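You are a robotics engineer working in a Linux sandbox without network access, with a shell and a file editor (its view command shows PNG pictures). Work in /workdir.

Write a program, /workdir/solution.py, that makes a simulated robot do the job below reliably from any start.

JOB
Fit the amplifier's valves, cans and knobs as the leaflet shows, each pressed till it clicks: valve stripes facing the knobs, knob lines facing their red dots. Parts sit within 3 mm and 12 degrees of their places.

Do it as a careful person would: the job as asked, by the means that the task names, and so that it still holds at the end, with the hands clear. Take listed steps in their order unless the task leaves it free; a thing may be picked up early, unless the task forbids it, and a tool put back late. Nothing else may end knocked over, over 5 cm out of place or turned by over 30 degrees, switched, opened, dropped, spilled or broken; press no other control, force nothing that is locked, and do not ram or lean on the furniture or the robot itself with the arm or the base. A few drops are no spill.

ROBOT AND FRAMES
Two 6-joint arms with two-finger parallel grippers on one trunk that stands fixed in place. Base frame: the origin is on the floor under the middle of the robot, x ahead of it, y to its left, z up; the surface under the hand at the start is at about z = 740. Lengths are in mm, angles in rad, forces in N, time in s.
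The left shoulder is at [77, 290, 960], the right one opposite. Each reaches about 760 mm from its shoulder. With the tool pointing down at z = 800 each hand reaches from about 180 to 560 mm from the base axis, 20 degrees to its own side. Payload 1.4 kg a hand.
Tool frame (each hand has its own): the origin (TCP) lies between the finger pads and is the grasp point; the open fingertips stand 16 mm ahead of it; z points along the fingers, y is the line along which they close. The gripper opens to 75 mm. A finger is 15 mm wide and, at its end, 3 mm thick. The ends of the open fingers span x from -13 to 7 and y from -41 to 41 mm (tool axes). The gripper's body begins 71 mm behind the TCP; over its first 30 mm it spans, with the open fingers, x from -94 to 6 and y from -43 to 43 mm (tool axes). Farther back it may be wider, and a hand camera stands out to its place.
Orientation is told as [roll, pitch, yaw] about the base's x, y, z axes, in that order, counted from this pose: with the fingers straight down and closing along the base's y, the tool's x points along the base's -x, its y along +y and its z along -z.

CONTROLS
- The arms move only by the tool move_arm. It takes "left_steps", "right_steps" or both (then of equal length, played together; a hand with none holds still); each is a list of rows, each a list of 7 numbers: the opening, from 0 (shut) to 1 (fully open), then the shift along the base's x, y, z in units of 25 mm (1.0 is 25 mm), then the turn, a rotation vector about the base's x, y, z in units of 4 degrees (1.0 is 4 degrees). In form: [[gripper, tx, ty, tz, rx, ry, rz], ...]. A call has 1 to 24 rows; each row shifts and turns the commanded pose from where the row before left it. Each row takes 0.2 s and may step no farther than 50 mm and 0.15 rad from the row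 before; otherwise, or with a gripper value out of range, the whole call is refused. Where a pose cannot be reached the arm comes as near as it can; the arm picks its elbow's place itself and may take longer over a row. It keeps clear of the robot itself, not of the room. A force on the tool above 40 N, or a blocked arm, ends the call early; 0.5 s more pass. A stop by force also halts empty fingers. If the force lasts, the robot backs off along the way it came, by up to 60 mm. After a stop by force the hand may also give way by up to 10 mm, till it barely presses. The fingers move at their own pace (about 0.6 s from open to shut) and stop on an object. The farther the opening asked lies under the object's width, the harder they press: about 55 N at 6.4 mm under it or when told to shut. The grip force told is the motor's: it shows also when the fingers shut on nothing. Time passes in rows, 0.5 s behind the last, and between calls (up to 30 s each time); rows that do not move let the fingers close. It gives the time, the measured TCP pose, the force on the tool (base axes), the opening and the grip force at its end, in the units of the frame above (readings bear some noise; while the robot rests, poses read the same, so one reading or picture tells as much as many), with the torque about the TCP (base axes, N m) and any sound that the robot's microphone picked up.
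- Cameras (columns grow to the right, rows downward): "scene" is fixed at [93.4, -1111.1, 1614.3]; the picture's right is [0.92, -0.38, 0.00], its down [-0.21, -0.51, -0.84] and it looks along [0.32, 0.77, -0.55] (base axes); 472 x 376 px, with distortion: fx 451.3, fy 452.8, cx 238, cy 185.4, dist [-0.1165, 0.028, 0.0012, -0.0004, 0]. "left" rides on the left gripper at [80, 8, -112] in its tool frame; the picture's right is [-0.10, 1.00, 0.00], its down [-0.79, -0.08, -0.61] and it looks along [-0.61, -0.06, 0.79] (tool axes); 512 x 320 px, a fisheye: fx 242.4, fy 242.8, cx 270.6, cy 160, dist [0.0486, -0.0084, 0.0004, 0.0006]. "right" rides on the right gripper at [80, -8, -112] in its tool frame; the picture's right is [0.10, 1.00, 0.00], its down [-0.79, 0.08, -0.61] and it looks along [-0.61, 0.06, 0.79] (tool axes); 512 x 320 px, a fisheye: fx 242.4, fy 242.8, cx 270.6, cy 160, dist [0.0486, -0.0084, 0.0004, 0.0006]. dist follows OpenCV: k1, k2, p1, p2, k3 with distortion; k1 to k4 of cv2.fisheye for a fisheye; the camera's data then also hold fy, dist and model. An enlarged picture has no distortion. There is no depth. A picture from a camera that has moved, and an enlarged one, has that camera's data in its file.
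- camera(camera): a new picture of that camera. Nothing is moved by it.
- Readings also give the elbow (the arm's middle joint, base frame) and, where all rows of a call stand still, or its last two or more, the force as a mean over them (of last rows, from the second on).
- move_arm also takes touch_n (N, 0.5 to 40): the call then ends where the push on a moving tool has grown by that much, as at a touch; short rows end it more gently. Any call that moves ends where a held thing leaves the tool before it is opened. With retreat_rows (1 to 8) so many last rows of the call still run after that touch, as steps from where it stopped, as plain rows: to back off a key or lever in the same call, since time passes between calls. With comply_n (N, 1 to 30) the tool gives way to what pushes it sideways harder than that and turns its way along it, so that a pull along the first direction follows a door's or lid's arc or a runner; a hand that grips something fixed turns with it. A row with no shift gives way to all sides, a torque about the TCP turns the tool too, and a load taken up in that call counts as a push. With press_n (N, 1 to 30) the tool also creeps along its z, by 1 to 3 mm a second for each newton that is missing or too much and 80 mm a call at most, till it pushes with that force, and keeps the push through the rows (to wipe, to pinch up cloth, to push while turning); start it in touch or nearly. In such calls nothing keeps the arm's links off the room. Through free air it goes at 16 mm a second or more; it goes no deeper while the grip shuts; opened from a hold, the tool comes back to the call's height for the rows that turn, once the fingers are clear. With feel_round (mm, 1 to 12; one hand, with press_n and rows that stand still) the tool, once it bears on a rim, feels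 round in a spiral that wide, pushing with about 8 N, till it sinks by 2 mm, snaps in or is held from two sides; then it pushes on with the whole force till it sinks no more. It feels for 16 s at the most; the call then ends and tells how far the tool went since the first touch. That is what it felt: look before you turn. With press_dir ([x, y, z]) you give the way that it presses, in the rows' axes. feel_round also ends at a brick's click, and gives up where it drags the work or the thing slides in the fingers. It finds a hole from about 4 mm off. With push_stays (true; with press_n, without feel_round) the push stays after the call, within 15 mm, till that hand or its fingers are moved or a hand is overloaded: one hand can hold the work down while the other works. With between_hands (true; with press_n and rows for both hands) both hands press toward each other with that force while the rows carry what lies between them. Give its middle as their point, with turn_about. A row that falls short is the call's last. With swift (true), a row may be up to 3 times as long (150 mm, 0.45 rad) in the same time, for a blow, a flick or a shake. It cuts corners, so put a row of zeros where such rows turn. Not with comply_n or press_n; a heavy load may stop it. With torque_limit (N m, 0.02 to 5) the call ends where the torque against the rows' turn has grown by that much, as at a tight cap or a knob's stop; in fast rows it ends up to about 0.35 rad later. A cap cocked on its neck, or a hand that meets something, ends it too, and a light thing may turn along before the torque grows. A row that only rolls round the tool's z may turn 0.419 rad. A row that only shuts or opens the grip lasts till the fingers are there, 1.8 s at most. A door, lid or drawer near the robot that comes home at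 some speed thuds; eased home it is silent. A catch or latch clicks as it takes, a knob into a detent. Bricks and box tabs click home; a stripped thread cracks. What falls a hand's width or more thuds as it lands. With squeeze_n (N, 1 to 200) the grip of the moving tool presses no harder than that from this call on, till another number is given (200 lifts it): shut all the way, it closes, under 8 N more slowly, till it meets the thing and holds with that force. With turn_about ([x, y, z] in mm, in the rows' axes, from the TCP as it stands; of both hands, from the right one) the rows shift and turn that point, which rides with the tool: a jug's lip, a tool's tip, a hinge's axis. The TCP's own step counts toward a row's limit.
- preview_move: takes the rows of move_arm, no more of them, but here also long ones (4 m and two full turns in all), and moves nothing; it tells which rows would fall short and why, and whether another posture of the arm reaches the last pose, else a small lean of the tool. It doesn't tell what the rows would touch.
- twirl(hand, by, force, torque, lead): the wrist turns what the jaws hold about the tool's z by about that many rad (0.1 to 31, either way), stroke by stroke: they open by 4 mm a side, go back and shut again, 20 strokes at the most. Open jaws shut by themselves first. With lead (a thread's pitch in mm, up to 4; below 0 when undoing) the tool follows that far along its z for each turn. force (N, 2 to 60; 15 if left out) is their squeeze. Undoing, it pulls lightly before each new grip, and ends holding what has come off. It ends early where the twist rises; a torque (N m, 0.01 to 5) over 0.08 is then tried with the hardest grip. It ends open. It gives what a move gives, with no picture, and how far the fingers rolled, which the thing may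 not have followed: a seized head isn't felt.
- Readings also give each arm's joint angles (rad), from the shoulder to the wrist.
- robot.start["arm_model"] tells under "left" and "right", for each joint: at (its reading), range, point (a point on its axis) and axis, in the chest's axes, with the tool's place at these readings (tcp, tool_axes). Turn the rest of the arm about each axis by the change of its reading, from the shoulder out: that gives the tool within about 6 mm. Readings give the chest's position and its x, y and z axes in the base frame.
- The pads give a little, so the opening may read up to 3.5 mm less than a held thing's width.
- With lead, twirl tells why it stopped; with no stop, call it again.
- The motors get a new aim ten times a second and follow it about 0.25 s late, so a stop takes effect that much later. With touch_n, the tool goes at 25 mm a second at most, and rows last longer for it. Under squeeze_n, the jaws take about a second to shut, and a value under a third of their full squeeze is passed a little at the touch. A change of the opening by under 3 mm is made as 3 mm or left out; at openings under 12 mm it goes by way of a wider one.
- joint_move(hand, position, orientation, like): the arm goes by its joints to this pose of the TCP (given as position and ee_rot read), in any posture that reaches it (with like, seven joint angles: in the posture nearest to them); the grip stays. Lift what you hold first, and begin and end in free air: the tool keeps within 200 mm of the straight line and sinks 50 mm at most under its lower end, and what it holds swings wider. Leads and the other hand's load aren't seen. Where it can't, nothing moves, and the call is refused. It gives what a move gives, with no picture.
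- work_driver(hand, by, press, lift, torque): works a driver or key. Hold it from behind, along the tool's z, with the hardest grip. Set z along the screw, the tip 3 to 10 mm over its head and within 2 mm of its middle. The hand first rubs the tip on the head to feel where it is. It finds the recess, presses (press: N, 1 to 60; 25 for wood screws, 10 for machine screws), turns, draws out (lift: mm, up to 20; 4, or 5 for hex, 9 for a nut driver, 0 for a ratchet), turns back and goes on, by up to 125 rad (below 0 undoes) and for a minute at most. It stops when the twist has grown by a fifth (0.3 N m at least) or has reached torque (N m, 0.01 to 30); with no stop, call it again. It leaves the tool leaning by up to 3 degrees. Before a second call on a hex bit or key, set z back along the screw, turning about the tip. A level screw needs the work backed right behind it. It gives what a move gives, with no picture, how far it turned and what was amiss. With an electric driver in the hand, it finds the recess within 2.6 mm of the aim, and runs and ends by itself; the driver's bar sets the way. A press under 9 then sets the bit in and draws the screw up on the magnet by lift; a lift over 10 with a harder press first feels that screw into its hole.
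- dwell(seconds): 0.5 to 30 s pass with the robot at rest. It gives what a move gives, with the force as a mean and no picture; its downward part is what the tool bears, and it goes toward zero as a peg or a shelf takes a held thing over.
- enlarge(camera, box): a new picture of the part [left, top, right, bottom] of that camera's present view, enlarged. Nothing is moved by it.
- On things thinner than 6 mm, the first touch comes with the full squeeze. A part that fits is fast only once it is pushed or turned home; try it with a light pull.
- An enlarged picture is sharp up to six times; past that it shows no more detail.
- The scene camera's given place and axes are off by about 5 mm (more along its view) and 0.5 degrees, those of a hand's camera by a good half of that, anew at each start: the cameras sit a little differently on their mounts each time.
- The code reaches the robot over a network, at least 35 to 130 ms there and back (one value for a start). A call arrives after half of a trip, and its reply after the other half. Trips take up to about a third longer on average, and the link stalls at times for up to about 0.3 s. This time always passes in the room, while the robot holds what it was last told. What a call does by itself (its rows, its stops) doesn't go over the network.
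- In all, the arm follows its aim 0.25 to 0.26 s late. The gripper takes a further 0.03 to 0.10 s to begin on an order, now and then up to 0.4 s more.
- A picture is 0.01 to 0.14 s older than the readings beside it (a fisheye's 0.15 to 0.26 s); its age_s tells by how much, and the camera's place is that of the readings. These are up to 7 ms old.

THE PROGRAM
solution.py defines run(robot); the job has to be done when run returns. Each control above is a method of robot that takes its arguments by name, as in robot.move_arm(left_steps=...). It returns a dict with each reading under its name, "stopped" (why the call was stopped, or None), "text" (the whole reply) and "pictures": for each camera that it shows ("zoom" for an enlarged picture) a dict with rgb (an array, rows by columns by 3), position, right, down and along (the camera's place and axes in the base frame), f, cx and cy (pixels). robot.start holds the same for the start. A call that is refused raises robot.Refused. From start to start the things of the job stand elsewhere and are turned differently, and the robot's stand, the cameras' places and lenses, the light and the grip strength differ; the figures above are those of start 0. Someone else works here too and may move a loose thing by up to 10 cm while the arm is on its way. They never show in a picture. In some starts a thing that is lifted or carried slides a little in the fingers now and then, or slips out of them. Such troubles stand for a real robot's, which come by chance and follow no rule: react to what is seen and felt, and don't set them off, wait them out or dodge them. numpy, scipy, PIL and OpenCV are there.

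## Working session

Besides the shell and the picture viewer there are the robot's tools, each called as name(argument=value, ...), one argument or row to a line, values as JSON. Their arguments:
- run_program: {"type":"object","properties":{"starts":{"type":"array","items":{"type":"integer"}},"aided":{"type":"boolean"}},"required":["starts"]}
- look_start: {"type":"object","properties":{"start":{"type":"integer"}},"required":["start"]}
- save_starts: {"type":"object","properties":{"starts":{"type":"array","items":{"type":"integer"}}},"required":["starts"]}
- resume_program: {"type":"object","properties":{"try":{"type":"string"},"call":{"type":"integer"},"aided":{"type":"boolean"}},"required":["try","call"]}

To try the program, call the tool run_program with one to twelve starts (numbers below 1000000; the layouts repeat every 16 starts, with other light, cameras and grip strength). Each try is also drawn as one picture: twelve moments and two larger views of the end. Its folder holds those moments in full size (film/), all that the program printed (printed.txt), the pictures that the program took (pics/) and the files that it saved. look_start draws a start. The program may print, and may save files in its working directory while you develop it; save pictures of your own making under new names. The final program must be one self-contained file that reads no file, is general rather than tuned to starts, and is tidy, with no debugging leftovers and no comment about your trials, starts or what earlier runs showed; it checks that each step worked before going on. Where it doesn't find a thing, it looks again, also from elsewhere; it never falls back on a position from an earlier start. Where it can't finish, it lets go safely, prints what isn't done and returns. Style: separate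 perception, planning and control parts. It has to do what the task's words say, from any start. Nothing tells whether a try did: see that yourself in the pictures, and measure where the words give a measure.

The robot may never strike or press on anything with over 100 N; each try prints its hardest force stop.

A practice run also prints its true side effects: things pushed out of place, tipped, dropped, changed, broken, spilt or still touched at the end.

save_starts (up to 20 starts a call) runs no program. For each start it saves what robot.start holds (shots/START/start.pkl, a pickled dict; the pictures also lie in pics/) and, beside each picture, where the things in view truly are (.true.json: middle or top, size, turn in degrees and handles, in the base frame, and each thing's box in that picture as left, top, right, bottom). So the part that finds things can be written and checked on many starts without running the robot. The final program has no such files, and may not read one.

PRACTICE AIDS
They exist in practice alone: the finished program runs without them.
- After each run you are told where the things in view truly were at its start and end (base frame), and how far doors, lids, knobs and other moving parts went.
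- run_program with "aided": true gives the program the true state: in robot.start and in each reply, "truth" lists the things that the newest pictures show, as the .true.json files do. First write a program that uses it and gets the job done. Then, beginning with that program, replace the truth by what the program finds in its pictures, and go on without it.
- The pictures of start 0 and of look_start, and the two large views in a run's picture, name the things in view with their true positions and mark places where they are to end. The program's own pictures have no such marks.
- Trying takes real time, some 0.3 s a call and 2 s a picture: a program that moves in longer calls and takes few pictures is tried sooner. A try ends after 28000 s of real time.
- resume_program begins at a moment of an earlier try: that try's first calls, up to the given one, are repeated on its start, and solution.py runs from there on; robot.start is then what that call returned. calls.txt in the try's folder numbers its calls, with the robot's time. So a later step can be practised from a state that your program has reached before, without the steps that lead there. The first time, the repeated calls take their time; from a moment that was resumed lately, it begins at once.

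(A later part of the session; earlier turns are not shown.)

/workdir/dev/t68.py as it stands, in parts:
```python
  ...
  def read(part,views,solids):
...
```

View /workdir/view/b.png

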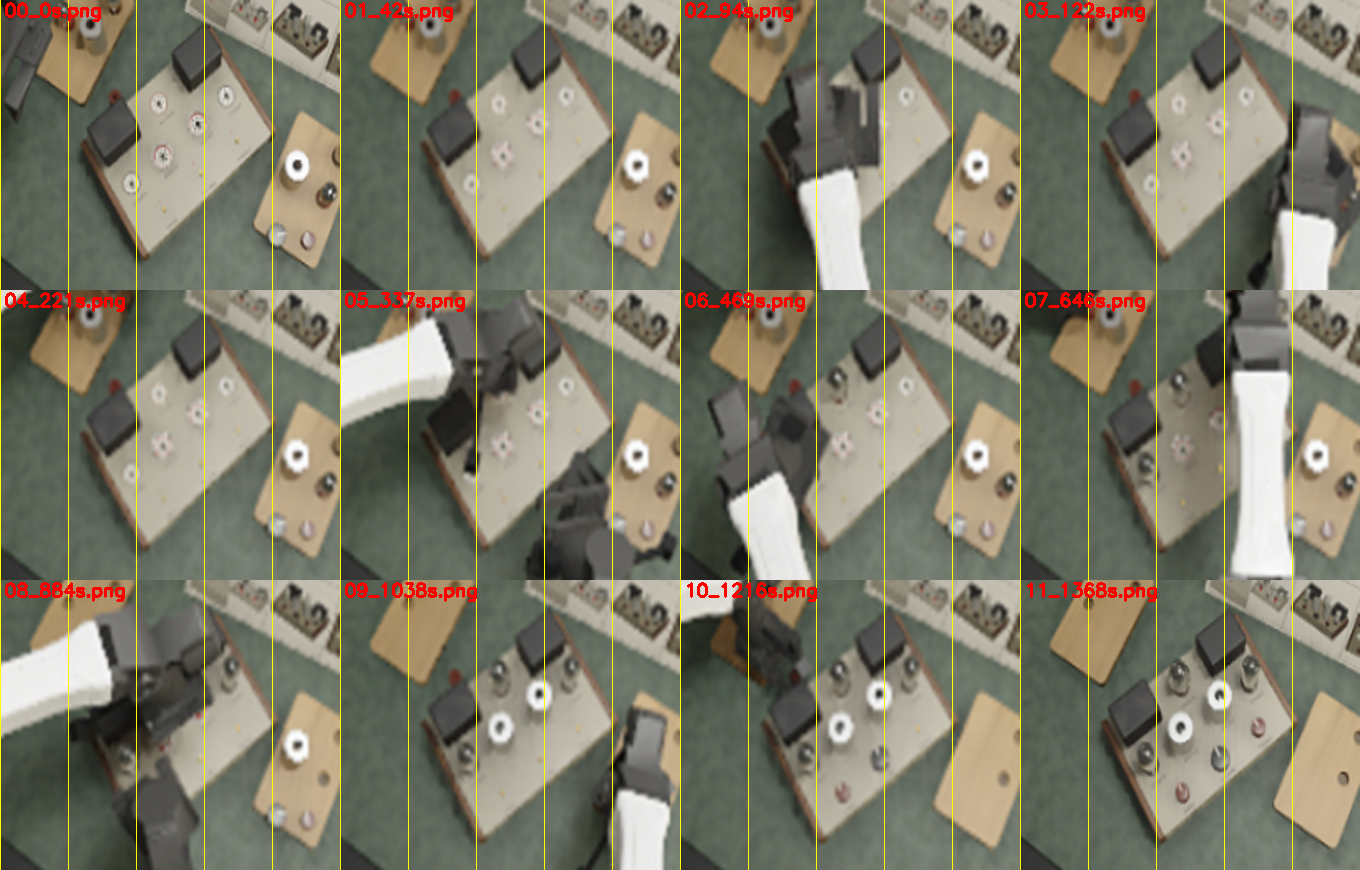

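run_program(
  starts=[2000,2001,2002,2003,3008,3009,3010,3011,4000,4001,4002,4003],
)

```text
start 2000: the program ran to its end; ended at 1465 s after 689 calls; force stops 0; side effects: none; picture: runs/038_start2000/film.png
truly, at the start (base frame, mm): valve amplifier middle [447.0, -81.0, 796.0], turned 176.0 degrees; rectifier valve middle [595.0, 136.0, 793.0], turned -55.0 degrees; power valve middle [597.0, 305.0, 755.0], turned 179.0 degrees; power valve middle [648.0, -414.0, 755.0], turned -47.0 degrees; driver valve middle [525.0, 204.0, 781.0], turned -75.0 degrees; driver valve middle [508.0, -346.0, 781.0], turned -128.0 degrees; screening can middle [463.0, 114.0, 780.0], turned 116.0 degrees; screening can middle [494.0, -260.0, 780.0], turned -43.0 degrees; tone knob middle [455.0, 170.0, 767.0], turned -50.0 degrees; volume knob middle [429.0, -319.0, 767.0], turned 99.0 degrees; tone knob middle [453.0, -376.0, 767.0], turned 175.0 degrees; knob board middle [507.0, -312.0, 749.0], turned -88.0 degrees
truly, at the end (base frame, mm): valve amplifier middle [447.0, -81.0, 796.0], turned 176.0 degrees; rectifier valve middle [442.0, -142.0, 830.0], turned 174.0 degrees; power valve middle [555.0, -85.0, 831.0], turned 175.0 degrees; power valve middle [340.0, -68.0, 831.0], turned 174.0 degrees; driver valve middle [408.0, -72.0, 818.0], turned 175.0 degrees; driver valve middle [487.0, -78.0, 818.0], turned 176.0 degrees; screening can middle [487.0, -78.0, 830.0], turned 151.0 degrees; screening can middle [408.0, -72.0, 830.0], turned 53.0 degrees; tone knob middle [534.0, -17.0, 804.0], turned 175.0 degrees; volume knob middle [452.0, -13.0, 804.0], turned 176.0 degrees; tone knob middle [371.0, -5.0, 804.0], turned 176.0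 degrees; knob board middle [507.0, -312.0, 749.0], turned -88.0 degrees; valve board middle [525.0, 170.0, 749.0], turned -90.0 degrees
Trying again: the right arm: a part came loose.
A power valve has come loose.
Trying again: a driver valve is not where it was.
Trying again: the screening can does not click in this place, and may belong in the other.
Trying again: a tone knob seems to have moved.
Trying again: a tone knob is not where it was.
All parts are fitted and have clicked home.

start 2001: the program ran to its end; ended at 1705 s after 809 calls; force stops 0; side effects: none; picture: runs/038_start2001/film.png
truly, at the start (base frame, mm): valve amplifier middle [523.0, 10.0, 796.0], turned -87.0 degrees; rectifier valve middle [648.0, 226.0, 759.0], turned 91.0 degrees; power valve middle [383.0, 405.0, 755.0], turned 178.0 degrees; power valve middle [633.0, -309.0, 755.0], turned -5.0 degrees; driver valve middle [525.0, 304.0, 781.0], turned -75.0 degrees; driver valve middle [506.0, -365.0, 755.0], turned -87.0 degrees; screening can middle [525.0, 236.0, 792.0], turned -90.0 degrees; screening can middle [525.0, -196.0, 792.0], turned -90.0 degrees; tone knob middle [443.0, 240.0, 767.0], turned -120.0 degrees; volume knob middle [455.0, -196.0, 767.0], turned -120.0 degrees; tone knob middle [455.0, -264.0, 767.0], turned -35.0 degrees; valve board middle [525.0, 270.0, 749.0], turned -90.0 degrees; knob board middle [525.0, -230.0, 749.0], turned -90.0 degrees
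truly, at the end (base frame, mm): valve amplifier middle [523.0, 10.0, 796.0], turned -87.0 degrees; rectifier valve middle [585.0, 14.0, 830.0], turned -89.0 degrees; power valve middle [526.0, -98.0, 831.0], turned -86.0 degrees; power valve middle [513.0, 118.0, 831.0], turned -89.0 degrees; driver valve middle [520.0, -30.0, 818.0], turned -87.0 degrees; driver valve middle [515.0, 50.0, 818.0], turned -87.0 degrees; screening can middle [515.0, 50.0, 830.0], turned -137.0 degrees; screening can middle [520.0, -30.0, 830.0], turned -147.0 degrees; tone knob middle [448.0, 88.0, 804.0], turned -85.0 degrees; volume knob middle [455.0, 6.0, 804.0], turned -87.0 degrees; tone knob middle [458.0, -76.0, 804.0], turned -88.0 degrees; valve board middle [525.0, 270.0, 749.0], turned -90.0 degrees; knob board middle [525.0, -230.0, 749.0], turned -90.0 degrees
Trying again: the power valve does not go into its place.
Trying again: a power valve seems to have moved.
Trying again: a power valve is not where it was.
All parts are fitted and have clicked home.

start 2002: the program ran to its end; ended at 1504 s after 725 calls; force stops 0; side effects: none; picture: runs/038_start2002/film.png
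truly, at the start (base frame, mm): valve amplifier middle [441.0, 1.0, 796.0], turned -3.0 degrees; rectifier valve middle [660.0, 191.0, 759.0], turned 124.0 degrees; power valve middle [566.0, 256.0, 794.0], turned -121.0 degrees; power valve middle [696.0, -375.0, 755.0], turned -78.0 degrees; driver valve middle [497.0, 270.0, 781.0], turned -86.0 degrees; driver valve middle [503.0, -306.0, 781.0], turned -134.0 degrees; screening can middle [503.0, 193.0, 780.0], turned -105.0 degrees; screening can middle [688.0, -238.0, 762.0], turned 1.0 degrees; tone knob middle [426.0, 222.0, 767.0], turned -116.0 degrees; volume knob middle [558.0, -173.0, 749.0], turned 139.0 degrees; tone knob middle [345.0, -314.0, 749.0], turned -178.0 degrees; valve board middle [491.0, 237.0, 749.0], turned -101.0 degrees; knob board middle [506.0, -273.0, 749.0], turned -94.0 degrees
truly, at the end (base frame, mm): valve amplifier middle [441.0, 1.0, 796.0], turned -3.0 degrees; rectifier valve middle [444.0, 63.0, 830.0], turned -3.0 degrees; power valve middle [333.0, 2.0, 831.0], turned -4.0 degrees; power valve middle [549.0, -7.0, 831.0], turned -3.0 degrees; driver valve middle [481.0, -6.0, 818.0], turned -3.0 degrees; driver valve middle [401.0, -3.0, 818.0], turned -2.0 degrees; screening can middle [401.0, -3.0, 830.0], turned 138.0 degrees; screening can middle [481.0, -6.0, 830.0], turned 84.0 degrees; tone knob middle [520.0, -72.0, 804.0], turned -2.0 degrees; volume knob middle [438.0, -67.0, 804.0], turned 0.0 degrees; tone knob middle [356.0, -65.0, 804.0], turned -3.0 degrees; knob board middle [506.0, -273.0, 749.0], turned -94.0 degrees; valve board middle [491.0, 237.0, 749.0], turned -102.0 degrees
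All parts are fitted and have clicked home.

start 2003: the program ran to its end; ended at 1582 s after 791 calls; force stops 0; side effects: none; picture: runs/038_start2003/film.png
truly, at the start (base frame, mm): valve amplifier middle [462.0, 79.0, 796.0], turned -87.0 degrees; rectifier valve middle [644.0, 299.0, 759.0], turned 116.0 degrees; power valve middle [592.0, 361.0, 794.0], turned -107.0 degrees; power valve middle [629.0, -220.0, 794.0], turned -39.0 degrees; driver valve middle [368.0, 356.0, 755.0], turned -77.0 degrees; driver valve middle [559.0, -221.0, 781.0], turned -129.0 degrees; screening can middle [509.0, 322.0, 780.0], turned 109.0 degrees; screening can middle [467.0, -145.0, 779.0], turned -18.0 degrees; tone knob middle [438.0, 272.0, 767.0], turned -75.0 degrees; volume knob middle [636.0, -143.0, 767.0], turned 95.0 degrees; tone knob middle [464.0, -229.0, 767.0], turned 76.0 degrees; valve board middle [524.0, 323.0, 749.0], turned -87.0 degrees; knob board middle [559.0, -187.0, 749.0], turned -89.0 degrees
truly, at the end (base frame, mm): valve amplifier middle [462.0, 79.0, 796.0], turned -87.0 degrees; rectifier valve middle [524.0, 82.0, 830.0], turned -91.0 degrees; power valve middle [453.0, 187.0, 831.0], turned -89.0 degrees; power valve middle [463.0, -29.0, 831.0], turned -86.0 degrees; driver valve middle [458.0, 39.0, 818.0], turned -88.0 degrees; driver valve middle [454.0, 119.0, 818.0], turned -89.0 degrees; screening can middle [454.0, 119.0, 830.0], turned 88.0 degrees; screening can middle [458.0, 39.0, 830.0], turned -133.0 degrees; tone knob middle [388.0, 158.0, 804.0], turned -89.0 degrees; volume knob middle [394.0, 76.0, 804.0], turned -88.0 degrees; tone knob middle [396.0, -6.0, 804.0], turned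 -87.0 degrees; valve board middle [524.0, 323.0, 749.0], turned -87.0 degrees; knob board middle [559.0, -187.0, 749.0], turned -89.0 degrees
Trying again: a rectifier valve is not where it was.
Trying again: the left hand has no proper hold of a rectifier valve.
Trying again: a rectifier valve is not where it was.
Trying again: a power valve is not where it was.
Trying again: the screening can does not click in this place, and may belong in the other.
All parts are fitted and have clicked home.

start 3008: the program ran to its end; ended at 1355 s after 649 calls; force stops 0; side effects: none; picture: runs/038_start3008/film.png
truly, at the start (base frame, mm): valve amplifier middle [447.0, -81.0, 796.0], turned 176.0 degrees; rectifier valve middle [595.0, 136.0, 793.0], turned -55.0 degrees; power valve middle [597.0, 305.0, 755.0], turned 179.0 degrees; power valve middle [648.0, -414.0, 755.0], turned -47.0 degrees; driver valve middle [525.0, 204.0, 781.0], turned -75.0 degrees; driver valve middle [508.0, -346.0, 781.0], turned -128.0 degrees; screening can middle [463.0, 114.0, 780.0], turned 116.0 degrees; screening can middle [494.0, -260.0, 780.0], turned -43.0 degrees; tone knob middle [455.0, 170.0, 767.0], turned -50.0 degrees; volume knob middle [429.0, -319.0, 767.0], turned 99.0 degrees; tone knob middle [453.0, -376.0, 767.0], turned 175.0 degrees; knob board middle [507.0, -312.0, 749.0], turned -88.0 degrees
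truly, at the end (base frame, mm): valve amplifier middle [447.0, -81.0, 796.0], turned 176.0 degrees; rectifier valve middle [442.0, -142.0, 830.0], turned 175.0 degrees; power valve middle [555.0, -85.0, 831.0], turned 174.0 degrees; power valve middle [340.0, -68.0, 831.0], turned 176.0 degrees; driver valve middle [487.0, -78.0, 818.0], turned 174.0 degrees; driver valve middle [408.0, -72.0, 818.0], turned 177.0 degrees; screening can middle [487.0, -78.0, 830.0], turned 53.0 degrees; screening can middle [408.0, -72.0, 830.0], turned -81.0 degrees; tone knob middle [534.0, -17.0, 804.0], turned 176.0 degrees; volume knob middle [452.0, -13.0, 804.0], turned 176.0 degrees; tone knob middle [371.0, -5.0, 804.0], turned 176.0 degrees; knob board middle [507.0, -312.0, 749.0], turned -88.0 degrees; valve board middle [525.0, 170.0, 749.0], turned -90.0 degrees
Trying again: the screening can does not click in this place, and may belong in the other.
All parts are fitted and have clicked home.

start 3009: the program ran to its end; ended at 1446 s after 687 calls; force stops 0; side effects: none; picture: runs/038_start3009/film.png
truly, at the start (base frame, mm): valve amplifier middle [523.0, 10.0, 796.0], turned -87.0 degrees; rectifier valve middle [648.0, 225.0, 759.0], turned 91.0 degrees; power valve middle [383.0, 405.0, 755.0], turned 178.0 degrees; power valve middle [632.0, -310.0, 755.0], turned -5.0 degrees; driver valve middle [525.0, 304.0, 781.0], turned -75.0 degrees; driver valve middle [506.0, -365.0, 755.0], turned -87.0 degrees; screening can middle [525.0, 236.0, 792.0], turned -90.0 degrees; screening can middle [525.0, -196.0, 792.0], turned -90.0 degrees; tone knob middle [443.0, 240.0, 767.0], turned -120.0 degrees; volume knob middle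 [455.0, -196.0, 767.0], turned -120.0 degrees; tone knob middle [455.0, -264.0, 767.0], turned -35.0 degrees; valve board middle [525.0, 270.0, 749.0], turned -90.0 degrees; knob board middle [525.0, -230.0, 749.0], turned -90.0 degrees
truly, at the end (base frame, mm): valve amplifier middle [523.0, 10.0, 796.0], turned -87.0 degrees; rectifier valve middle [585.0, 14.0, 830.0], turned -86.0 degrees; power valve middle [526.0, -98.0, 831.0], turned -87.0 degrees; power valve middle [513.0, 118.0, 831.0], turned -86.0 degrees; driver valve middle [520.0, -30.0, 818.0], turned -88.0 degrees; driver valve middle [515.0, 50.0, 818.0], turned -85.0 degrees; screening can middle [515.0, 50.0, 830.0], turned -137.0 degrees; screening can middle [520.0, -30.0, 830.0], turned -147.0 degrees; tone knob middle [448.0, 88.0, 804.0], turned -86.0 degrees; volume knob middle [455.0, 6.0, 804.0], turned -87.0 degrees; tone knob middle [458.0, -76.0, 804.0], turned -90.0 degrees; valve board middle [525.0, 270.0, 749.0], turned -90.0 degrees; knob board middle [525.0, -230.0, 749.0], turned -90.0 degrees
Trying again: the right arm: stopped in row 6 (right hand): the held thing left the tool; the commanded pose is now the measured one.
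Trying again: a driver valve is not where it was.
All parts are fitted and have clicked home.

start 3010: the program ran to its end; ended at 1552 s after 736 calls; force stops 0; side effects: none; picture: runs/038_start3010/film.png
truly, at the start (base frame, mm): valve amplifier middle [441.0, 1.0, 796.0], turned -3.0 degrees; rectifier valve middle [660.0, 191.0, 759.0], turned 124.0 degrees; power valve middle [566.0, 256.0, 794.0], turned -121.0 degrees; power valve middle [696.0, -375.0, 755.0], turned -78.0 degrees; driver valve middle [497.0, 270.0, 781.0], turned -86.0 degrees; driver valve middle [503.0, -306.0, 781.0], turned -134.0 degrees; screening can middle [503.0, 194.0, 780.0], turned -105.0 degrees; screening can middle [688.0, -237.0, 762.0], turned 1.0 degrees; tone knob middle [426.0, 222.0, 767.0], turned -116.0 degrees; volume knob middle [558.0, -172.0, 749.0], turned 139.0 degrees; tone knob middle [346.0, -314.0, 749.0], turned -178.0 degrees; valve board middle [490.0, 237.0, 749.0], turned -101.0 degrees; knob board middle [506.0, -272.0, 749.0], turned -94.0 degrees
truly, at the end (base frame, mm): valve amplifier middle [441.0, 1.0, 796.0], turned -3.0 degrees; rectifier valve middle [444.0, 63.0, 830.0], turned -3.0 degrees; power valve middle [333.0, 2.0, 831.0], turned -3.0 degrees; power valve middle [549.0, -7.0, 831.0], turned -6.0 degrees; driver valve middle [401.0, -3.0, 818.0], turned -2.0 degrees; driver valve middle [481.0, -6.0, 818.0], turned -3.0 degrees; screening can middle [401.0, -3.0, 830.0], turned -130.0 degrees; screening can middle [481.0, -6.0, 830.0], turned 73.0 degrees; tone knob middle [520.0, -72.0, 804.0], turned -3.0 degrees; volume knob middle [438.0, -66.0, 804.0], turned -2.0 degrees; tone knob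 middle [356.0, -65.0, 804.0], turned -1.0 degrees; knob board middle [506.0, -272.0, 749.0], turned -94.0 degrees; valve board middle [490.0, 237.0, 749.0], turned -101.0 degrees
Trying again: a tone knob seems to have moved.
Trying again: a tone knob is not where it was.
All parts are fitted and have clicked home.

start 3011: the program ran to its end; ended at 1432 s after 709 calls; force stops 0; side effects: none; picture: runs/038_start3011/film.png
truly, at the start (base frame, mm): valve amplifier middle [462.0, 79.0, 796.0], turned -87.0 degrees; rectifier valve middle [644.0, 299.0, 759.0], turned 116.0 degrees; power valve middle [592.0, 361.0, 794.0], turned -107.0 degrees; power valve middle [629.0, -220.0, 794.0], turned -39.0 degrees; driver valve middle [368.0, 356.0, 755.0], turned -77.0 degrees; driver valve middle [559.0, -221.0, 781.0], turned -129.0 degrees; screening can middle [509.0, 322.0, 780.0], turned 109.0 degrees; screening can middle [467.0, -145.0, 779.0], turned -18.0 degrees; tone knob middle [438.0, 272.0, 767.0], turned -75.0 degrees; volume knob middle [636.0, -143.0, 767.0], turned 95.0 degrees; tone knob middle [464.0, -229.0, 767.0], turned 76.0 degrees; valve board middle [524.0, 323.0, 749.0], turned -87.0 degrees; knob board middle [559.0, -187.0, 749.0], turned -89.0 degrees
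truly, at the end (base frame, mm): valve amplifier middle [462.0, 79.0, 796.0], turned -87.0 degrees; rectifier valve middle [524.0, 82.0, 830.0], turned -88.0 degrees; power valve middle [453.0, 187.0, 831.0], turned -89.0 degrees; power valve middle [463.0, -29.0, 831.0], turned -87.0 degrees; driver valve middle [454.0, 119.0, 818.0], turned -89.0 degrees; driver valve middle [458.0, 39.0, 818.0], turned -87.0 degrees; screening can middle [454.0, 119.0, 830.0], turned 99.0 degrees; screening can middle [458.0, 39.0, 830.0], turned -129.0 degrees; tone knob middle [388.0, 158.0, 804.0], turned -88.0 degrees; volume knob middle [394.0, 76.0, 804.0], turned -87.0 degrees; tone knob middle [396.0, -6.0, 804.0], turned -88.0 degrees; valve board middle [524.0, 323.0, 749.0], turned -87.0 degrees; knob board middle [559.0, -187.0, 749.0], turned -89.0 degrees
Trying again: the left hand has no proper hold of a rectifier valve.
Trying again: a rectifier valve is not where it was.
Trying again: the screening can does not click in this place, and may belong in the other.
All parts are fitted and have clicked home.

start 4000: the program ran to its end; ended at 1477 s after 705 calls; force stops 0; side effects: none; picture: runs/038_start4000/film.png
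truly, at the start (base frame, mm): valve amplifier middle [447.0, -81.0, 796.0], turned 176.0 degrees; rectifier valve middle [595.0, 136.0, 793.0], turned -55.0 degrees; power valve middle [597.0, 305.0, 755.0], turned 179.0 degrees; power valve middle [648.0, -414.0, 755.0], turned -47.0 degrees; driver valve middle [525.0, 204.0, 781.0], turned -75.0 degrees; driver valve middle [508.0, -346.0, 781.0], turned -128.0 degrees; screening can middle [463.0, 114.0, 780.0], turned 116.0 degrees; screening can middle [494.0, -260.0, 780.0], turned -43.0 degrees; tone knob middle [455.0, 170.0, 767.0], turned -50.0 degrees; volume knob middle [429.0, -319.0, 767.0], turned 99.0 degrees; tone knob middle [453.0, -376.0, 767.0], turned 175.0 degrees; valve board middle [525.0, 170.0, 749.0], turned -90.0 degrees; knob board middle [507.0, -312.0, 749.0], turned -88.0 degrees
truly, at the end (base frame, mm): valve amplifier middle [447.0, -81.0, 796.0], turned 176.0 degrees; rectifier valve middle [442.0, -142.0, 830.0], turned 177.0 degrees; power valve middle [555.0, -85.0, 831.0], turned 175.0 degrees; power valve middle [340.0, -68.0, 831.0], turned 174.0 degrees; driver valve middle [408.0, -72.0, 818.0], turned 176.0 degrees; driver valve middle [487.0, -78.0, 818.0], turned 175.0 degrees; screening can middle [487.0, -78.0, 830.0], turned 21.0 degrees; screening can middle [408.0, -72.0, 830.0], turned 49.0 degrees; tone knob middle [534.0, -17.0, 804.0], turned 175.0 degrees; volume knob middle [452.0, -13.0, 804.0], turned 176.0 degrees; tone knob middle [371.0, -5.0, 804.0], turned 176.0 degrees; knob board middle [507.0, -312.0, 749.0], turned -88.0 degrees; valve board middle [525.0, 170.0, 749.0], turned -90.0 degrees
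Trying again: the screening can does not click in this place, and may belong in the other.
All parts are fitted and have clicked home.

start 4001: the program ran to its end; ended at 1366 s after 668 calls; force stops 0; side effects: none; picture: runs/038_start4001/film.png
truly, at the start (base frame, mm): valve amplifier middle [523.0, 10.0, 796.0], turned -87.0 degrees; rectifier valve middle [648.0, 225.0, 759.0], turned 91.0 degrees; power valve middle [383.0, 405.0, 755.0], turned 178.0 degrees; power valve middle [632.0, -310.0, 755.0], turned -5.0 degrees; driver valve middle [525.0, 304.0, 781.0], turned -75.0 degrees; driver valve middle [506.0, -365.0, 755.0], turned -87.0 degrees; screening can middle [525.0, 236.0, 792.0], turned -90.0 degrees; screening can middle [525.0, -196.0, 792.0], turned -90.0 degrees; tone knob middle [443.0, 240.0, 767.0], turned -120.0 degrees; volume knob middle [455.0, -196.0, 767.0], turned -120.0 degrees; tone knob middle [455.0, -264.0, 767.0], turned -35.0 degrees; valve board middle [525.0, 270.0, 749.0], turned -90.0 degrees; knob board middle [525.0, -230.0, 749.0], turned -90.0 degrees
truly, at the end (base frame, mm): valve amplifier middle [523.0, 10.0, 796.0], turned -87.0 degrees; rectifier valve middle [585.0, 14.0, 830.0], turned -87.0 degrees; power valve middle [526.0, -98.0, 831.0], turned -89.0 degrees; power valve middle [513.0, 118.0, 831.0], turned -88.0 degrees; driver valve middle [520.0, -30.0, 818.0], turned -88.0 degrees; driver valve middle [515.0, 50.0, 818.0], turned -88.0 degrees; screening can middle [515.0, 50.0, 830.0], turned -134.0 degrees; screening can middle [520.0, -30.0, 830.0], turned -146.0 degrees; tone knob middle [448.0, 88.0, 804.0], turned -86.0 degrees; volume knob middle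 [455.0, 6.0, 804.0], turned -86.0 degrees; tone knob middle [458.0, -76.0, 804.0], turned -88.0 degrees; valve board middle [525.0, 270.0, 749.0], turned -90.0 degrees; knob board middle [525.0, -230.0, 749.0], turned -90.0 degrees
Trying again: a tone knob seems to have moved.
Trying again: a tone knob is not where it was.
All parts are fitted and have clicked home.

start 4002: the program ran to its end; ended at 1557 s after 757 calls; force stops 0; side effects: none; picture: runs/038_start4002/film.png
truly, at the start (base frame, mm): valve amplifier middle [441.0, 1.0, 796.0], turned -3.0 degrees; rectifier valve middle [660.0, 191.0, 759.0], turned 124.0 degrees; power valve middle [566.0, 256.0, 794.0], turned -121.0 degrees; power valve middle [696.0, -375.0, 755.0], turned -78.0 degrees; driver valve middle [497.0, 270.0, 781.0], turned -86.0 degrees; driver valve middle [503.0, -306.0, 781.0], turned -134.0 degrees; screening can middle [503.0, 194.0, 780.0], turned -105.0 degrees; screening can middle [688.0, -237.0, 762.0], turned 1.0 degrees; tone knob middle [426.0, 222.0, 767.0], turned -116.0 degrees; volume knob middle [558.0, -172.0, 749.0], turned 139.0 degrees; tone knob middle [346.0, -314.0, 749.0], turned -178.0 degrees; valve board middle [490.0, 237.0, 749.0], turned -101.0 degrees; knob board middle [506.0, -272.0, 749.0], turned -94.0 degrees
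truly, at the end (base frame, mm): valve amplifier middle [441.0, 1.0, 796.0], turned -3.0 degrees; rectifier valve middle [444.0, 63.0, 830.0], turned -3.0 degrees; power valve middle [333.0, 2.0, 831.0], turned -3.0 degrees; power valve middle [549.0, -7.0, 831.0], turned -1.0 degrees; driver valve middle [401.0, -3.0, 818.0], turned -3.0 degrees; driver valve middle [481.0, -6.0, 818.0], turned -2.0 degrees; screening can middle [401.0, -3.0, 830.0], turned 31.0 degrees; screening can middle [481.0, -6.0, 830.0], turned 72.0 degrees; tone knob middle [520.0, -72.0, 804.0], turned -2.0 degrees; volume knob middle [438.0, -66.0, 804.0], turned -3.0 degrees; tone knob middle [356.0, -65.0, 804.0], turned -3.0 degrees; knob board middle [506.0, -272.0, 749.0], turned -94.0 degrees; valve board middle [490.0, 237.0, 749.0], turned -101.0 degrees
All parts are fitted and have clicked home.

start 4003: the program ran to its end; ended at 1705 s after 801 calls; force stops 0; side effects: none; picture: runs/038_start4003/film.png
truly, at the start (base frame, mm): valve amplifier middle [462.0, 79.0, 796.0], turned -87.0 degrees; rectifier valve middle [644.0, 299.0, 759.0], turned 116.0 degrees; power valve middle [592.0, 361.0, 794.0], turned -107.0 degrees; power valve middle [629.0, -220.0, 794.0], turned -39.0 degrees; driver valve middle [368.0, 356.0, 755.0], turned -77.0 degrees; driver valve middle [559.0, -221.0, 781.0], turned -129.0 degrees; screening can middle [509.0, 322.0, 780.0], turned 109.0 degrees; screening can middle [467.0, -145.0, 779.0], turned -18.0 degrees; tone knob middle [438.0, 272.0, 767.0], turned -75.0 degrees; volume knob middle [636.0, -143.0, 767.0], turned 95.0 degrees; tone knob middle [464.0, -229.0, 767.0], turned 76.0 degrees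; valve board middle [524.0, 323.0, 749.0], turned -87.0 degrees; knob board middle [559.0, -187.0, 749.0], turned -89.0 degrees
truly, at the end (base frame, mm): valve amplifier middle [462.0, 79.0, 796.0], turned -87.0 degrees; rectifier valve middle [524.0, 82.0, 830.0], turned -88.0 degrees; power valve middle [453.0, 187.0, 831.0], turned -90.0 degrees; power valve middle [463.0, -29.0, 831.0], turned -86.0 degrees; driver valve middle [458.0, 39.0, 818.0], turned -87.0 degrees; driver valve middle [454.0, 119.0, 818.0], turned -87.0 degrees; screening can middle [454.0, 119.0, 830.0], turned -63.0 degrees; screening can middle [458.0, 39.0, 830.0], turned -132.0 degrees; tone knob middle [388.0, 158.0, 804.0], turned -88.0 degrees; volume knob middle [394.0, 76.0, 804.0], turned -87.0 degrees; tone knob middle [396.0, -6.0, 804.0], turned -87.0 degrees; valve board middle [524.0, 323.0, 749.0], turned -87.0 degrees; knob board middle [559.0, -187.0, 749.0], turned -89.0 degrees
Trying again: the screening can does not click in this place, and may belong in the other.
Trying again: the left arm: stopped in row 6 (left hand): the held thing left the tool; the commanded pose is now the measured one.
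Trying again: a screening can is not where it was.
All parts are fitted and have clicked home.
```

```bash
cd /workdir; cmp solution.py runs/038_start2000/solution.py && echo same; grep -n -i "loose" solution.py | cut -c1-150; sed -n 2520,2562p solution.py; sed -n 2587,2775p solution.py
```

```text
same
905:    """A loose part's pose fitted from near T, and its merit: up to 2, and 0 if the part is not there."""
1143:        self.loose = []
1155:    def loose_parts(self, kind):
1156:        return [part for part in self.loose if part.kind is kind]
1162:        return len(self.loose_parts(kind)) < len(self.open_places(kind))
1169:        """The solids of all that is known and is no loose part."""
1176:        return self.fixtures() + solids_of([part for part in self.loose if part is not without])
1187:        self.loose.append(Part(part.kind, pose(p=middle - part.kind.middle)))
1188:        return self.loose[-1]
1218:        """Finds the boards, the leaflet and the loose parts in views of the whole table."""
1227:        """Brings the loose parts between two corners of the table up to date."""
1229:        for part in self.loose:
1249:        self.loose = seen + [part for part in unseen if not any(overlap(part, other) for other in seen)]
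1448:    """A posture above q in which the hand would pass over loose parts; q itself if there is none."""
1950:        self.pops = []          # both arms' postures each time that some other part was heard to come loose
1989:            return "a part came loose"
2301:        """Looks closely at a loose part and at what is round it; gives the part as it is found, and the views."""
2308:        for found in self.scene.loose_parts(part.kind):
2312:                self.scene.loose.remove(found)
2319:        parts, places = self.scene.loose_parts(kind)[:3], self.scene.open_places(kind)
2368:        self.scene.loose[self.scene.loose.index(part)] = after
2374:        self.scene.loose.remove(part)
2547:        self.scene.loose.append(Part(kind, shifted(self.scene.home(kind, place), 1.5 * UP)))
2548:        self.top_presses += [(self.scene.loose[-1], place)] * 3
2551:        """Takes the fitted part that was nearest to the hands to be the one that was heard to come loose."""
2559:            print(f"A {kind.name} has come loose.")
2652:                raise Trouble("a part came loose")
2674:            self.scene.loose.remove(part)
2694:        self.scene.loose.append(Part(part.kind, self.held().pose))
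    def fit(self, place, home):
        """Brings the held part over its place, lets it in, presses it home and lets go."""
        hand, kind = self.holder, self.part.kind
        anchor = self.approach(home)
        try:
            self.insert(home, anchor)
            clicked = self.press(hand, self.HELD_PRESSES)
            if not clicked and self.places[1:]:
                self.places.pop(0)
                raise Trouble(f"the {kind.name} does not click in this place, and may belong in the other")
        except Trouble:
            if self.gripping(hand, kind):
                self.arms.slide(hand, shifted(self.arms.tool(hand), max(kind.hover + 8 - self.height(), 1) * UP), 6)
            raise
        if clicked:
            self.note_fitted(kind, place)
        else:
            self.note_standing(kind, place)
        self.let_go(open_width(kind) - 4)

    def note_fitted(self, kind, place):
        self.scene.fitted.append((kind, place))
        self.shunned, self.doubted, self.top_presses = [], [], []
        self.arms.clicked = False

    def note_standing(self, kind, place):
        """Notes a part that is in its place but not clicked home."""
        self.scene.loose.append(Part(kind, shifted(self.scene.home(kind, place), 1.5 * UP)))
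        self.top_presses += [(self.scene.loose[-1], place)] * 3

    def note_pop(self, postures):
        """Takes the fitted part that was nearest to the hands to be the one that was heard to come loose."""
        centres, radii = map(np.concatenate, zip(*(arm_balls(self.calibration, hand, q, self.carried(hand))
                                                   for hand, q in postures.items())))
        gaps = {(kind, place): min((solid.distance(centres) - radii).min()
                                   for solid in part_solids(kind, self.scene.home(kind, place)))
                for kind, place in self.scene.fitted if not self.scene.covered(kind, place)}
        if gaps and min(gaps.values()) < 25:
            kind, place = min(gaps, key=gaps.get)
            print(f"A {kind.name} has come loose.")
            self.scene.fitted.remove((kind, place))
            self.note_standing(kind, place)

    def insert(self, home, anchor):
        """Lines the held part up with its place and lets it in, trying round about if it does not go."""
        hand, kind = self.holder, self.part.kind
        self.arms.clicked = False
        self.align(home, anchor, 3)
        self.arms.reach(hand, self.above(home, kind.hover + 6), 6, 1.5)
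        for height in np.arange(kind.hover - 13, kind.rim + 10, -15):
            self.lower(home, height)
        for x, y, roll in self.SEARCH:
            aim = home @ pose(turn(2, roll * DEG), (x, y, 0))
            self.lower(aim, kind.rim + 6, 0.4)
            self.align(home, anchor, 1.5)
            if self.let_in(aim):
                return
        raise Trouble(f"the {kind.name} does not go into its place")

    def lower(self, home, height, learn=0.0):
        """Moves the held part to a height above its place at which nothing should be in its way."""
        self.arms.slide(self.holder, self.above(home, height), 6, learn)
        if np.linalg.norm(self.arms.miss(self.holder, self.above(home, height))) > 6.5:
            raise Trouble(f"the {self.part.kind.name} is held up above its place")

    def align(self, home, anchor, play):
        """Measures the held part against the plate, with both cameras if the other is at its post."""
        hand, kind = self.holder, self.part.kind
        views = [self.look_at_held(hand)]
        if anchor and joint_travel(anchor.q, self.arms.joints(anchor.hand)) < 6:
            views.append(self.look_at_held(anchor.hand))
            self.scene.fix_like(views[-1], anchor)
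        for view in views:
            view.slack = view.slack if view.dots else 1.5
        if not self.measure_held(views, play):
            raise Trouble(f"the {kind.name} does not sit in the {hand} hand as it should")
        if not self.part.oriented():
            raise Trouble(f"the mark of the {kind.name} has to be looked at again")
        if not all(can_seat(self.rooms_alone()[hand], kind, self.above(home, height)) for height in (0, kind.rim + 6)):
            raise Trouble(f"the {kind.name} cannot be fitted as it is held")

    def let_in(self, home):
        """Lowers the held part gently, correcting it on the way; tells whether it went in."""
        hand, rim = self.holder, self.part.kind.rim
        tip = apply(inverse(self.grasp), -rim / 2 * UP)
        for height in (rim + 3.5, rim + 2, rim + 1.5):
            self.arms.slide(hand, self.above(home, height), 3, 0.4)
            if np.linalg.norm(self.arms.miss(hand, self.above(home, height), tip)[:2]) < 0.7:
                break
        for height, stuck in ((rim - 7, rim - 2.5), (0, 5.5)):
            self.arms.slide(hand, self.above(home, height), 3)
            if self.height() > stuck:
                self.arms.push(hand, 6)
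            if self.height() > stuck:
                self.arms.slide(hand, self.above(home, rim + 9), 5)
                return False
        return True

    def press(self, hand, forces):
        """Presses down, harder each time; tells whether there was a click."""
        q = self.arms.joints(hand)
        lead = HARDEST_PRESS * pressing_lead(hand, q)
        self.make_way(hand, self.calibration.tool(hand, np.array([q + lead / 2, q + lead])))
        for force in forces:
            self.arms.push(hand, force)
            if self.arms.clicked:
                return True
            if self.arms.pops:
                raise Trouble("a part came loose")
        return False

    def press_on_top(self, part, place):
        """Presses a part that stands in its place with the fingertips, which cannot cock it as a grip can."""
        pick = min((plan_top_press(room, part, self.shunned) for room in self.rooms_alone(part).values()),
                   key=lambda pick: pick.cost)
        if not np.isfinite(pick.cost):
            raise Trouble(f"no hand can press on the {part.kind.name}")
        hand, (above, tool) = pick.hand, pick.way
        self.shunned.append(tool)
        self.make_way(hand, pick.way)
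        self.arms.set_opening(hand, pick.opening)
        self.go_to(hand, above)
        view = self.look(hand, part.middle, 130)
        (score,), (sight,) = agreement(part.kind, part.pose[None], [view], self.scene.solids(part))
        if sight > 0.3 and score < 0.3:
            self.top_presses = []
            raise Trouble(f"the {part.kind.name} no longer stands in its place")
        self.arms.reach(hand, shifted(tool, 5 * UP), 6, 1.0)
        self.arms.slide(hand, shifted(tool, -0.5 * UP), 3)
        if self.press(hand, self.TOP_PRESSES):
            self.scene.loose.remove(part)
            self.note_fitted(part.kind, place)
        self.arms.slide(hand, above, 8)

    def let_go(self, opening):
        hand = self.holder
        self.hold(None, None, None)
        self.arms.set_opening(hand, opening)
        self.arms.slide(hand, backed_off(self.arms.tool(hand), 45), 10)

    def put_down(self):
        """Sets the held part down on a free piece of the table."""
        hand, part = self.holder, self.part
        tool = plan_rest(self.rooms_alone()[hand], part.kind, self.grasp, self.rng)
        if tool is None:
            raise Trouble(f"there is nowhere to set the {part.kind.name} down")
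        self.make_way(hand, [tool, shifted(tool, 30 * UP)])
        self.go_to(hand, shifted(tool, 30 * UP))
        self.arms.slide(hand, shifted(tool, 8 * UP), 6, 0.5)
        self.arms.slide(hand, tool, 3)
        self.scene.loose.append(Part(part.kind, self.held().pose))
        self.let_go(open_width(part.kind))

    def recover(self):
        """Gets both hands clear after trouble, keeping hold of a part if one is still held."""
        self.arms.wait()
        self.shaken = self.holder is not None
        while self.arms.pops:
            self.note_pop(self.arms.pops.pop())
        if self.holder and not self.gripping(self.holder, self.part.kind):
            hand, kind = self.holder, self.part.kind
            self.fallen = self.scene.guess_below(self.held()), hand
            self.hold(None, None, None)
            self.arms.set_opening(hand, max(open_width(kind), self.arms.width(hand) + 8))
        for hand in sorted(HANDS, key=lambda hand: hand == self.holder):
            self.escape(hand)

    def fit_all(self):
        """Fits the parts in the leaflet's order, trying again after trouble, and with a new grasp if that goes on."""
        troubled, setbacks, most = False, 0, -1
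        while True:
            if len(self.scene.fitted) > most:
                most, steps, since = len(self.scene.fitted), 0, self.arms.time
            steps += 1
            if steps > self.MOST_STEPS or self.arms.time > since + self.MOST_SECONDS:
                raise Trouble("too many tries have come to nothing")
            try:
                if troubled or self.arms.pops:
                    self.recover()
                    troubled = False
                kind = next(filter(self.scene.open_places, KINDS), None)
                if kind is None:
                    return
                if self.holder and (setbacks >= 4 or self.top_presses or self.part.kind is not kind):
                    setbacks = 0
                    self.put_down()
                if self.fallen:
                    (part, hand), self.fallen = self.fallen, None
                    self.examine(part, hand)
                elif self.top_presses:
                    self.press_on_top(*self.top_presses.pop())
                elif self.holder:
                    self.bring_home()
                else:
                    part, place, hand = self.choose(kind)
                    others = [other for other in self.scene.open_places(kind) if other != place]
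                    self.places = [place] + (others if kind is CAN else [])
                    setbacks = 0
                    self.pick_up(part, place, hand)
            except (Trouble, np.linalg.LinAlgError) as trouble:
                troubled, setbacks = True, setbacks + 1
                print(f"Trying again: {trouble}.")

    def finish(self):
        """Leaves nothing in the hands and takes them clear."""
        for _ in range(3):
            try:
                self.recover()
                if self.holder:
                    self.put_down()
                for hand in HANDS:
                    self.park(hand)
                return
            except Trouble as trouble:
                print(f"While clearing the hands: {trouble}.")


def run(robot):
    fitter = Fitter(robot)
    try:
        for _ in range(3):
            fitter.fit_all()
            fitter.review()
            if not any(map(fitter.scene.open_places, KINDS)):
                break
    except Trouble as trouble:
        print(f"Stopping: {trouble}.")
    fitter.finish()
    missing = [kind.name for kind in KINDS for _ in fitter.scene.open_places(kind)]
    print("Not fitted: " + ", ".join(missing) + "." if missing else "All parts are fitted and have clicked home.")
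```

View /workdir/runs/038_start2000/film.png

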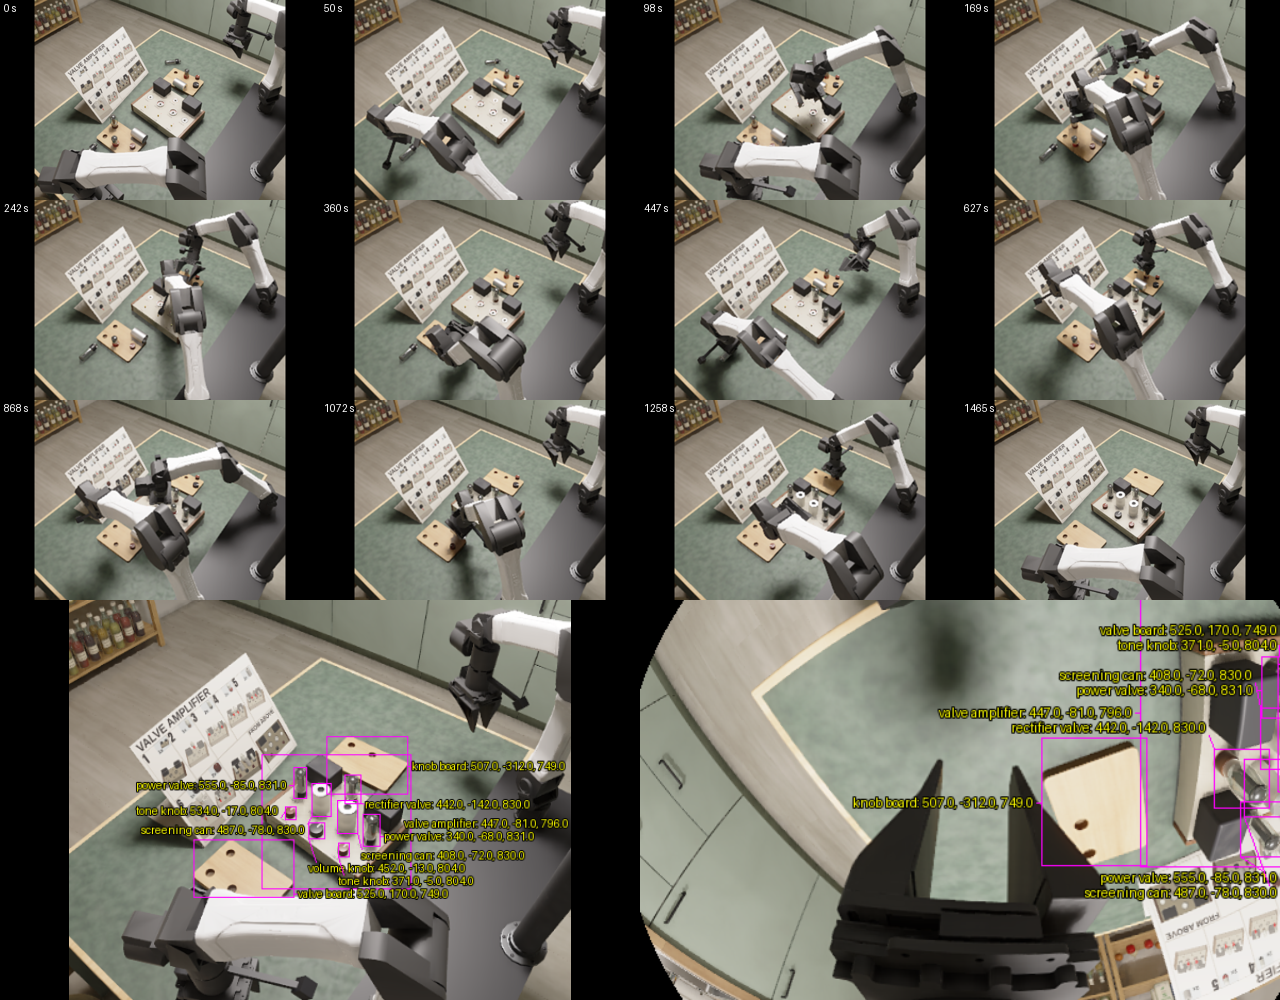

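```bash
cd /workdir; python - <<'E'
import re
src=open('dev/t90.py').read()
new='''D={
2000:"447 -81 176|r 442 -142 174|p 555 -85 175|p 340 -68 174|d 408 -72 175|d 487 -78 176|c 487 -78 0|c 408 -72 0|t 534 -17 175|v 452 -13 176|t 371 -5 176",
2001:"523 10 -87|r 585 14 -89|p 526 -98 -86|p 513 118 -89|d 520 -30 -87|d 515 50 -87|c 515 50 0|c 520 -30 0|t 448 88 -85|v 455 6 -87|t 458 -76 -88",
2002:"441 1 -3|r 444 63 -3|p 333 2 -4|p 549 -7 -3|d 481 -6 -3|d 401 -3 -2|c 401 -3 0|c 481 -6 0|t 520 -72 -2|v 438 -67 0|t 356 -65 -3",
2003:"462 79 -87|r 524 82 -91|p 453 187 -89|p 463 -29 -86|d 458 39 -88|d 454 119 -89|c 454 119 0|c 458 39 0|t 388 158 -89|v 394 76 -88|t 396 -6 -87",
3008:"447 -81 176|r 442 -142 175|p 555 -85 174|p 340 -68 176|d 487 -78 174|d 408 -72 177|c 487 -78 0|c 408 -72 0|t 534 -17 176|v 452 -13 176|t 371 -5 176",
3009:"523 10 -87|r 585 14 -86|p 526 -98 -87|p 513 118 -86|d 520 -30 -88|d 515 50 -85|c 515 50 0|c 520 -30 0|t 448 88 -86|v 455 6 -87|t 458 -76 -90",
3010:"441 1 -3|r 444 63 -3|p 333 2 -3|p 549 -7 -6|d 401 -3 -2|d 481 -6 -3|c 401 -3 0|c 481 -6 0|t 520 -72 -3|v 438 -66 -2|t 356 -65 -1",
3011:"462 79 -87|r 524 82 -88|p 453 187 -89|p 463 -29 -87|d 454 119 -89|d 458 39 -87|c 454 119 0|c 458 39 0|t 388 158 -88|v 394 76 -87|t 396 -6 -88",
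4000:"447 -81 176|r 442 -142 177|p 555 -85 175|p 340 -68 174|d 408 -72 176|d 487 -78 175|c 487 -78 0|c 408 -72 0|t 534 -17 175|v 452 -13 176|t 371 -5 176",
4001:"523 10 -87|r 585 14 -87|p 526 -98 -89|p 513 118 -88|d 520 -30 -88|d 515 50 -88|c 515 50 0|c 520 -30 0|t 448 88 -86|v 455 6 -86|t 458 -76 -88",
4002:"441 1 -3|r 444 63 -3|p 333 2 -3|p 549 -7 -1|d 401 -3 -3|d 481 -6 -2|c 401 -3 0|c 481 -6 0|t 520 -72 -2|v 438 -66 -3|t 356 -65 -3",
4003:"462 79 -87|r 524 82 -88|p 453 187 -90|p 463 -29 -86|d 458 39 -87|d 454 119 -87|c 454 119 0|c 458 39 0|t 388 158 -88|v 394 76 -87|t 396 -6 -87"}
for s'''
exec(re.sub(r'D=\{.*\}\nfor s',lambda m:new,src,flags=re.S))
E
cmp solution.py runs/038_start4003/solution.py && cmp solution.py runs/037_start1012/solution.py && echo "unchanged since both runs"
grep -n -E "open\(|np\.load|pickle|imread|imwrite|/workdir|truth" solution.py | cut -c1-140
cat runs/037_*/printed.txt runs/038_*/printed.txt | sed -E 's/(rectifier|power|driver) valve|screening can|(tone|volume) knob/PART/; s/left (arm|hand)|right (arm|hand)/ARM/g' | sort | uniq -c | sort -rn | cut -c1-150
```

```text
2000 10 max mm 1.5 max deg 2.0
2001 10 max mm 1.3 max deg 2.0
2002 10 max mm 1.7 max deg 3.0
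2003 10 max mm 0.8 max deg 4.0
3008 10 max mm 1.5 max deg 2.0
3009 10 max mm 1.3 max deg 3.0
3010 10 max mm 1.7 max deg 3.0
3011 10 max mm 0.8 max deg 2.0
4000 10 max mm 1.5 max deg 2.0
4001 10 max mm 1.3 max deg 2.0
4002 10 max mm 1.7 max deg 2.0
4003 10 max mm 0.8 max deg 3.0
unchanged since both runs
     24 All parts are fitted and have clicked home.
     17 Trying again: a PART is not where it was.
      7 Trying again: the PART does not click in this place, and may belong in the other.
      5 Trying again: a PART seems to have moved.
      2 Trying again: the PART does not go into its place.
      2 Trying again: the ARM: stopped in row 6 (ARM): the held thing left the tool; the commanded pose is now the measured one.
      2 Trying again: the ARM has no proper hold of a PART.
      1 Trying again: the mark of the PART has to be looked at again.
      1 Trying again: the amplifier has moved.
      1 Trying again: the PART has slid in the ARM.
      1 Trying again: the PART cannot be fitted as it is held.
      1 Trying again: the ARM: a part came loose.
      1 Trying again: the ARM cannot reach along its way.
      1 Trying again: the ARM cannot get at a PART.
      1 Leaving out a view: the ARM: a row fell short.
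      1 A PART has come loose.
```

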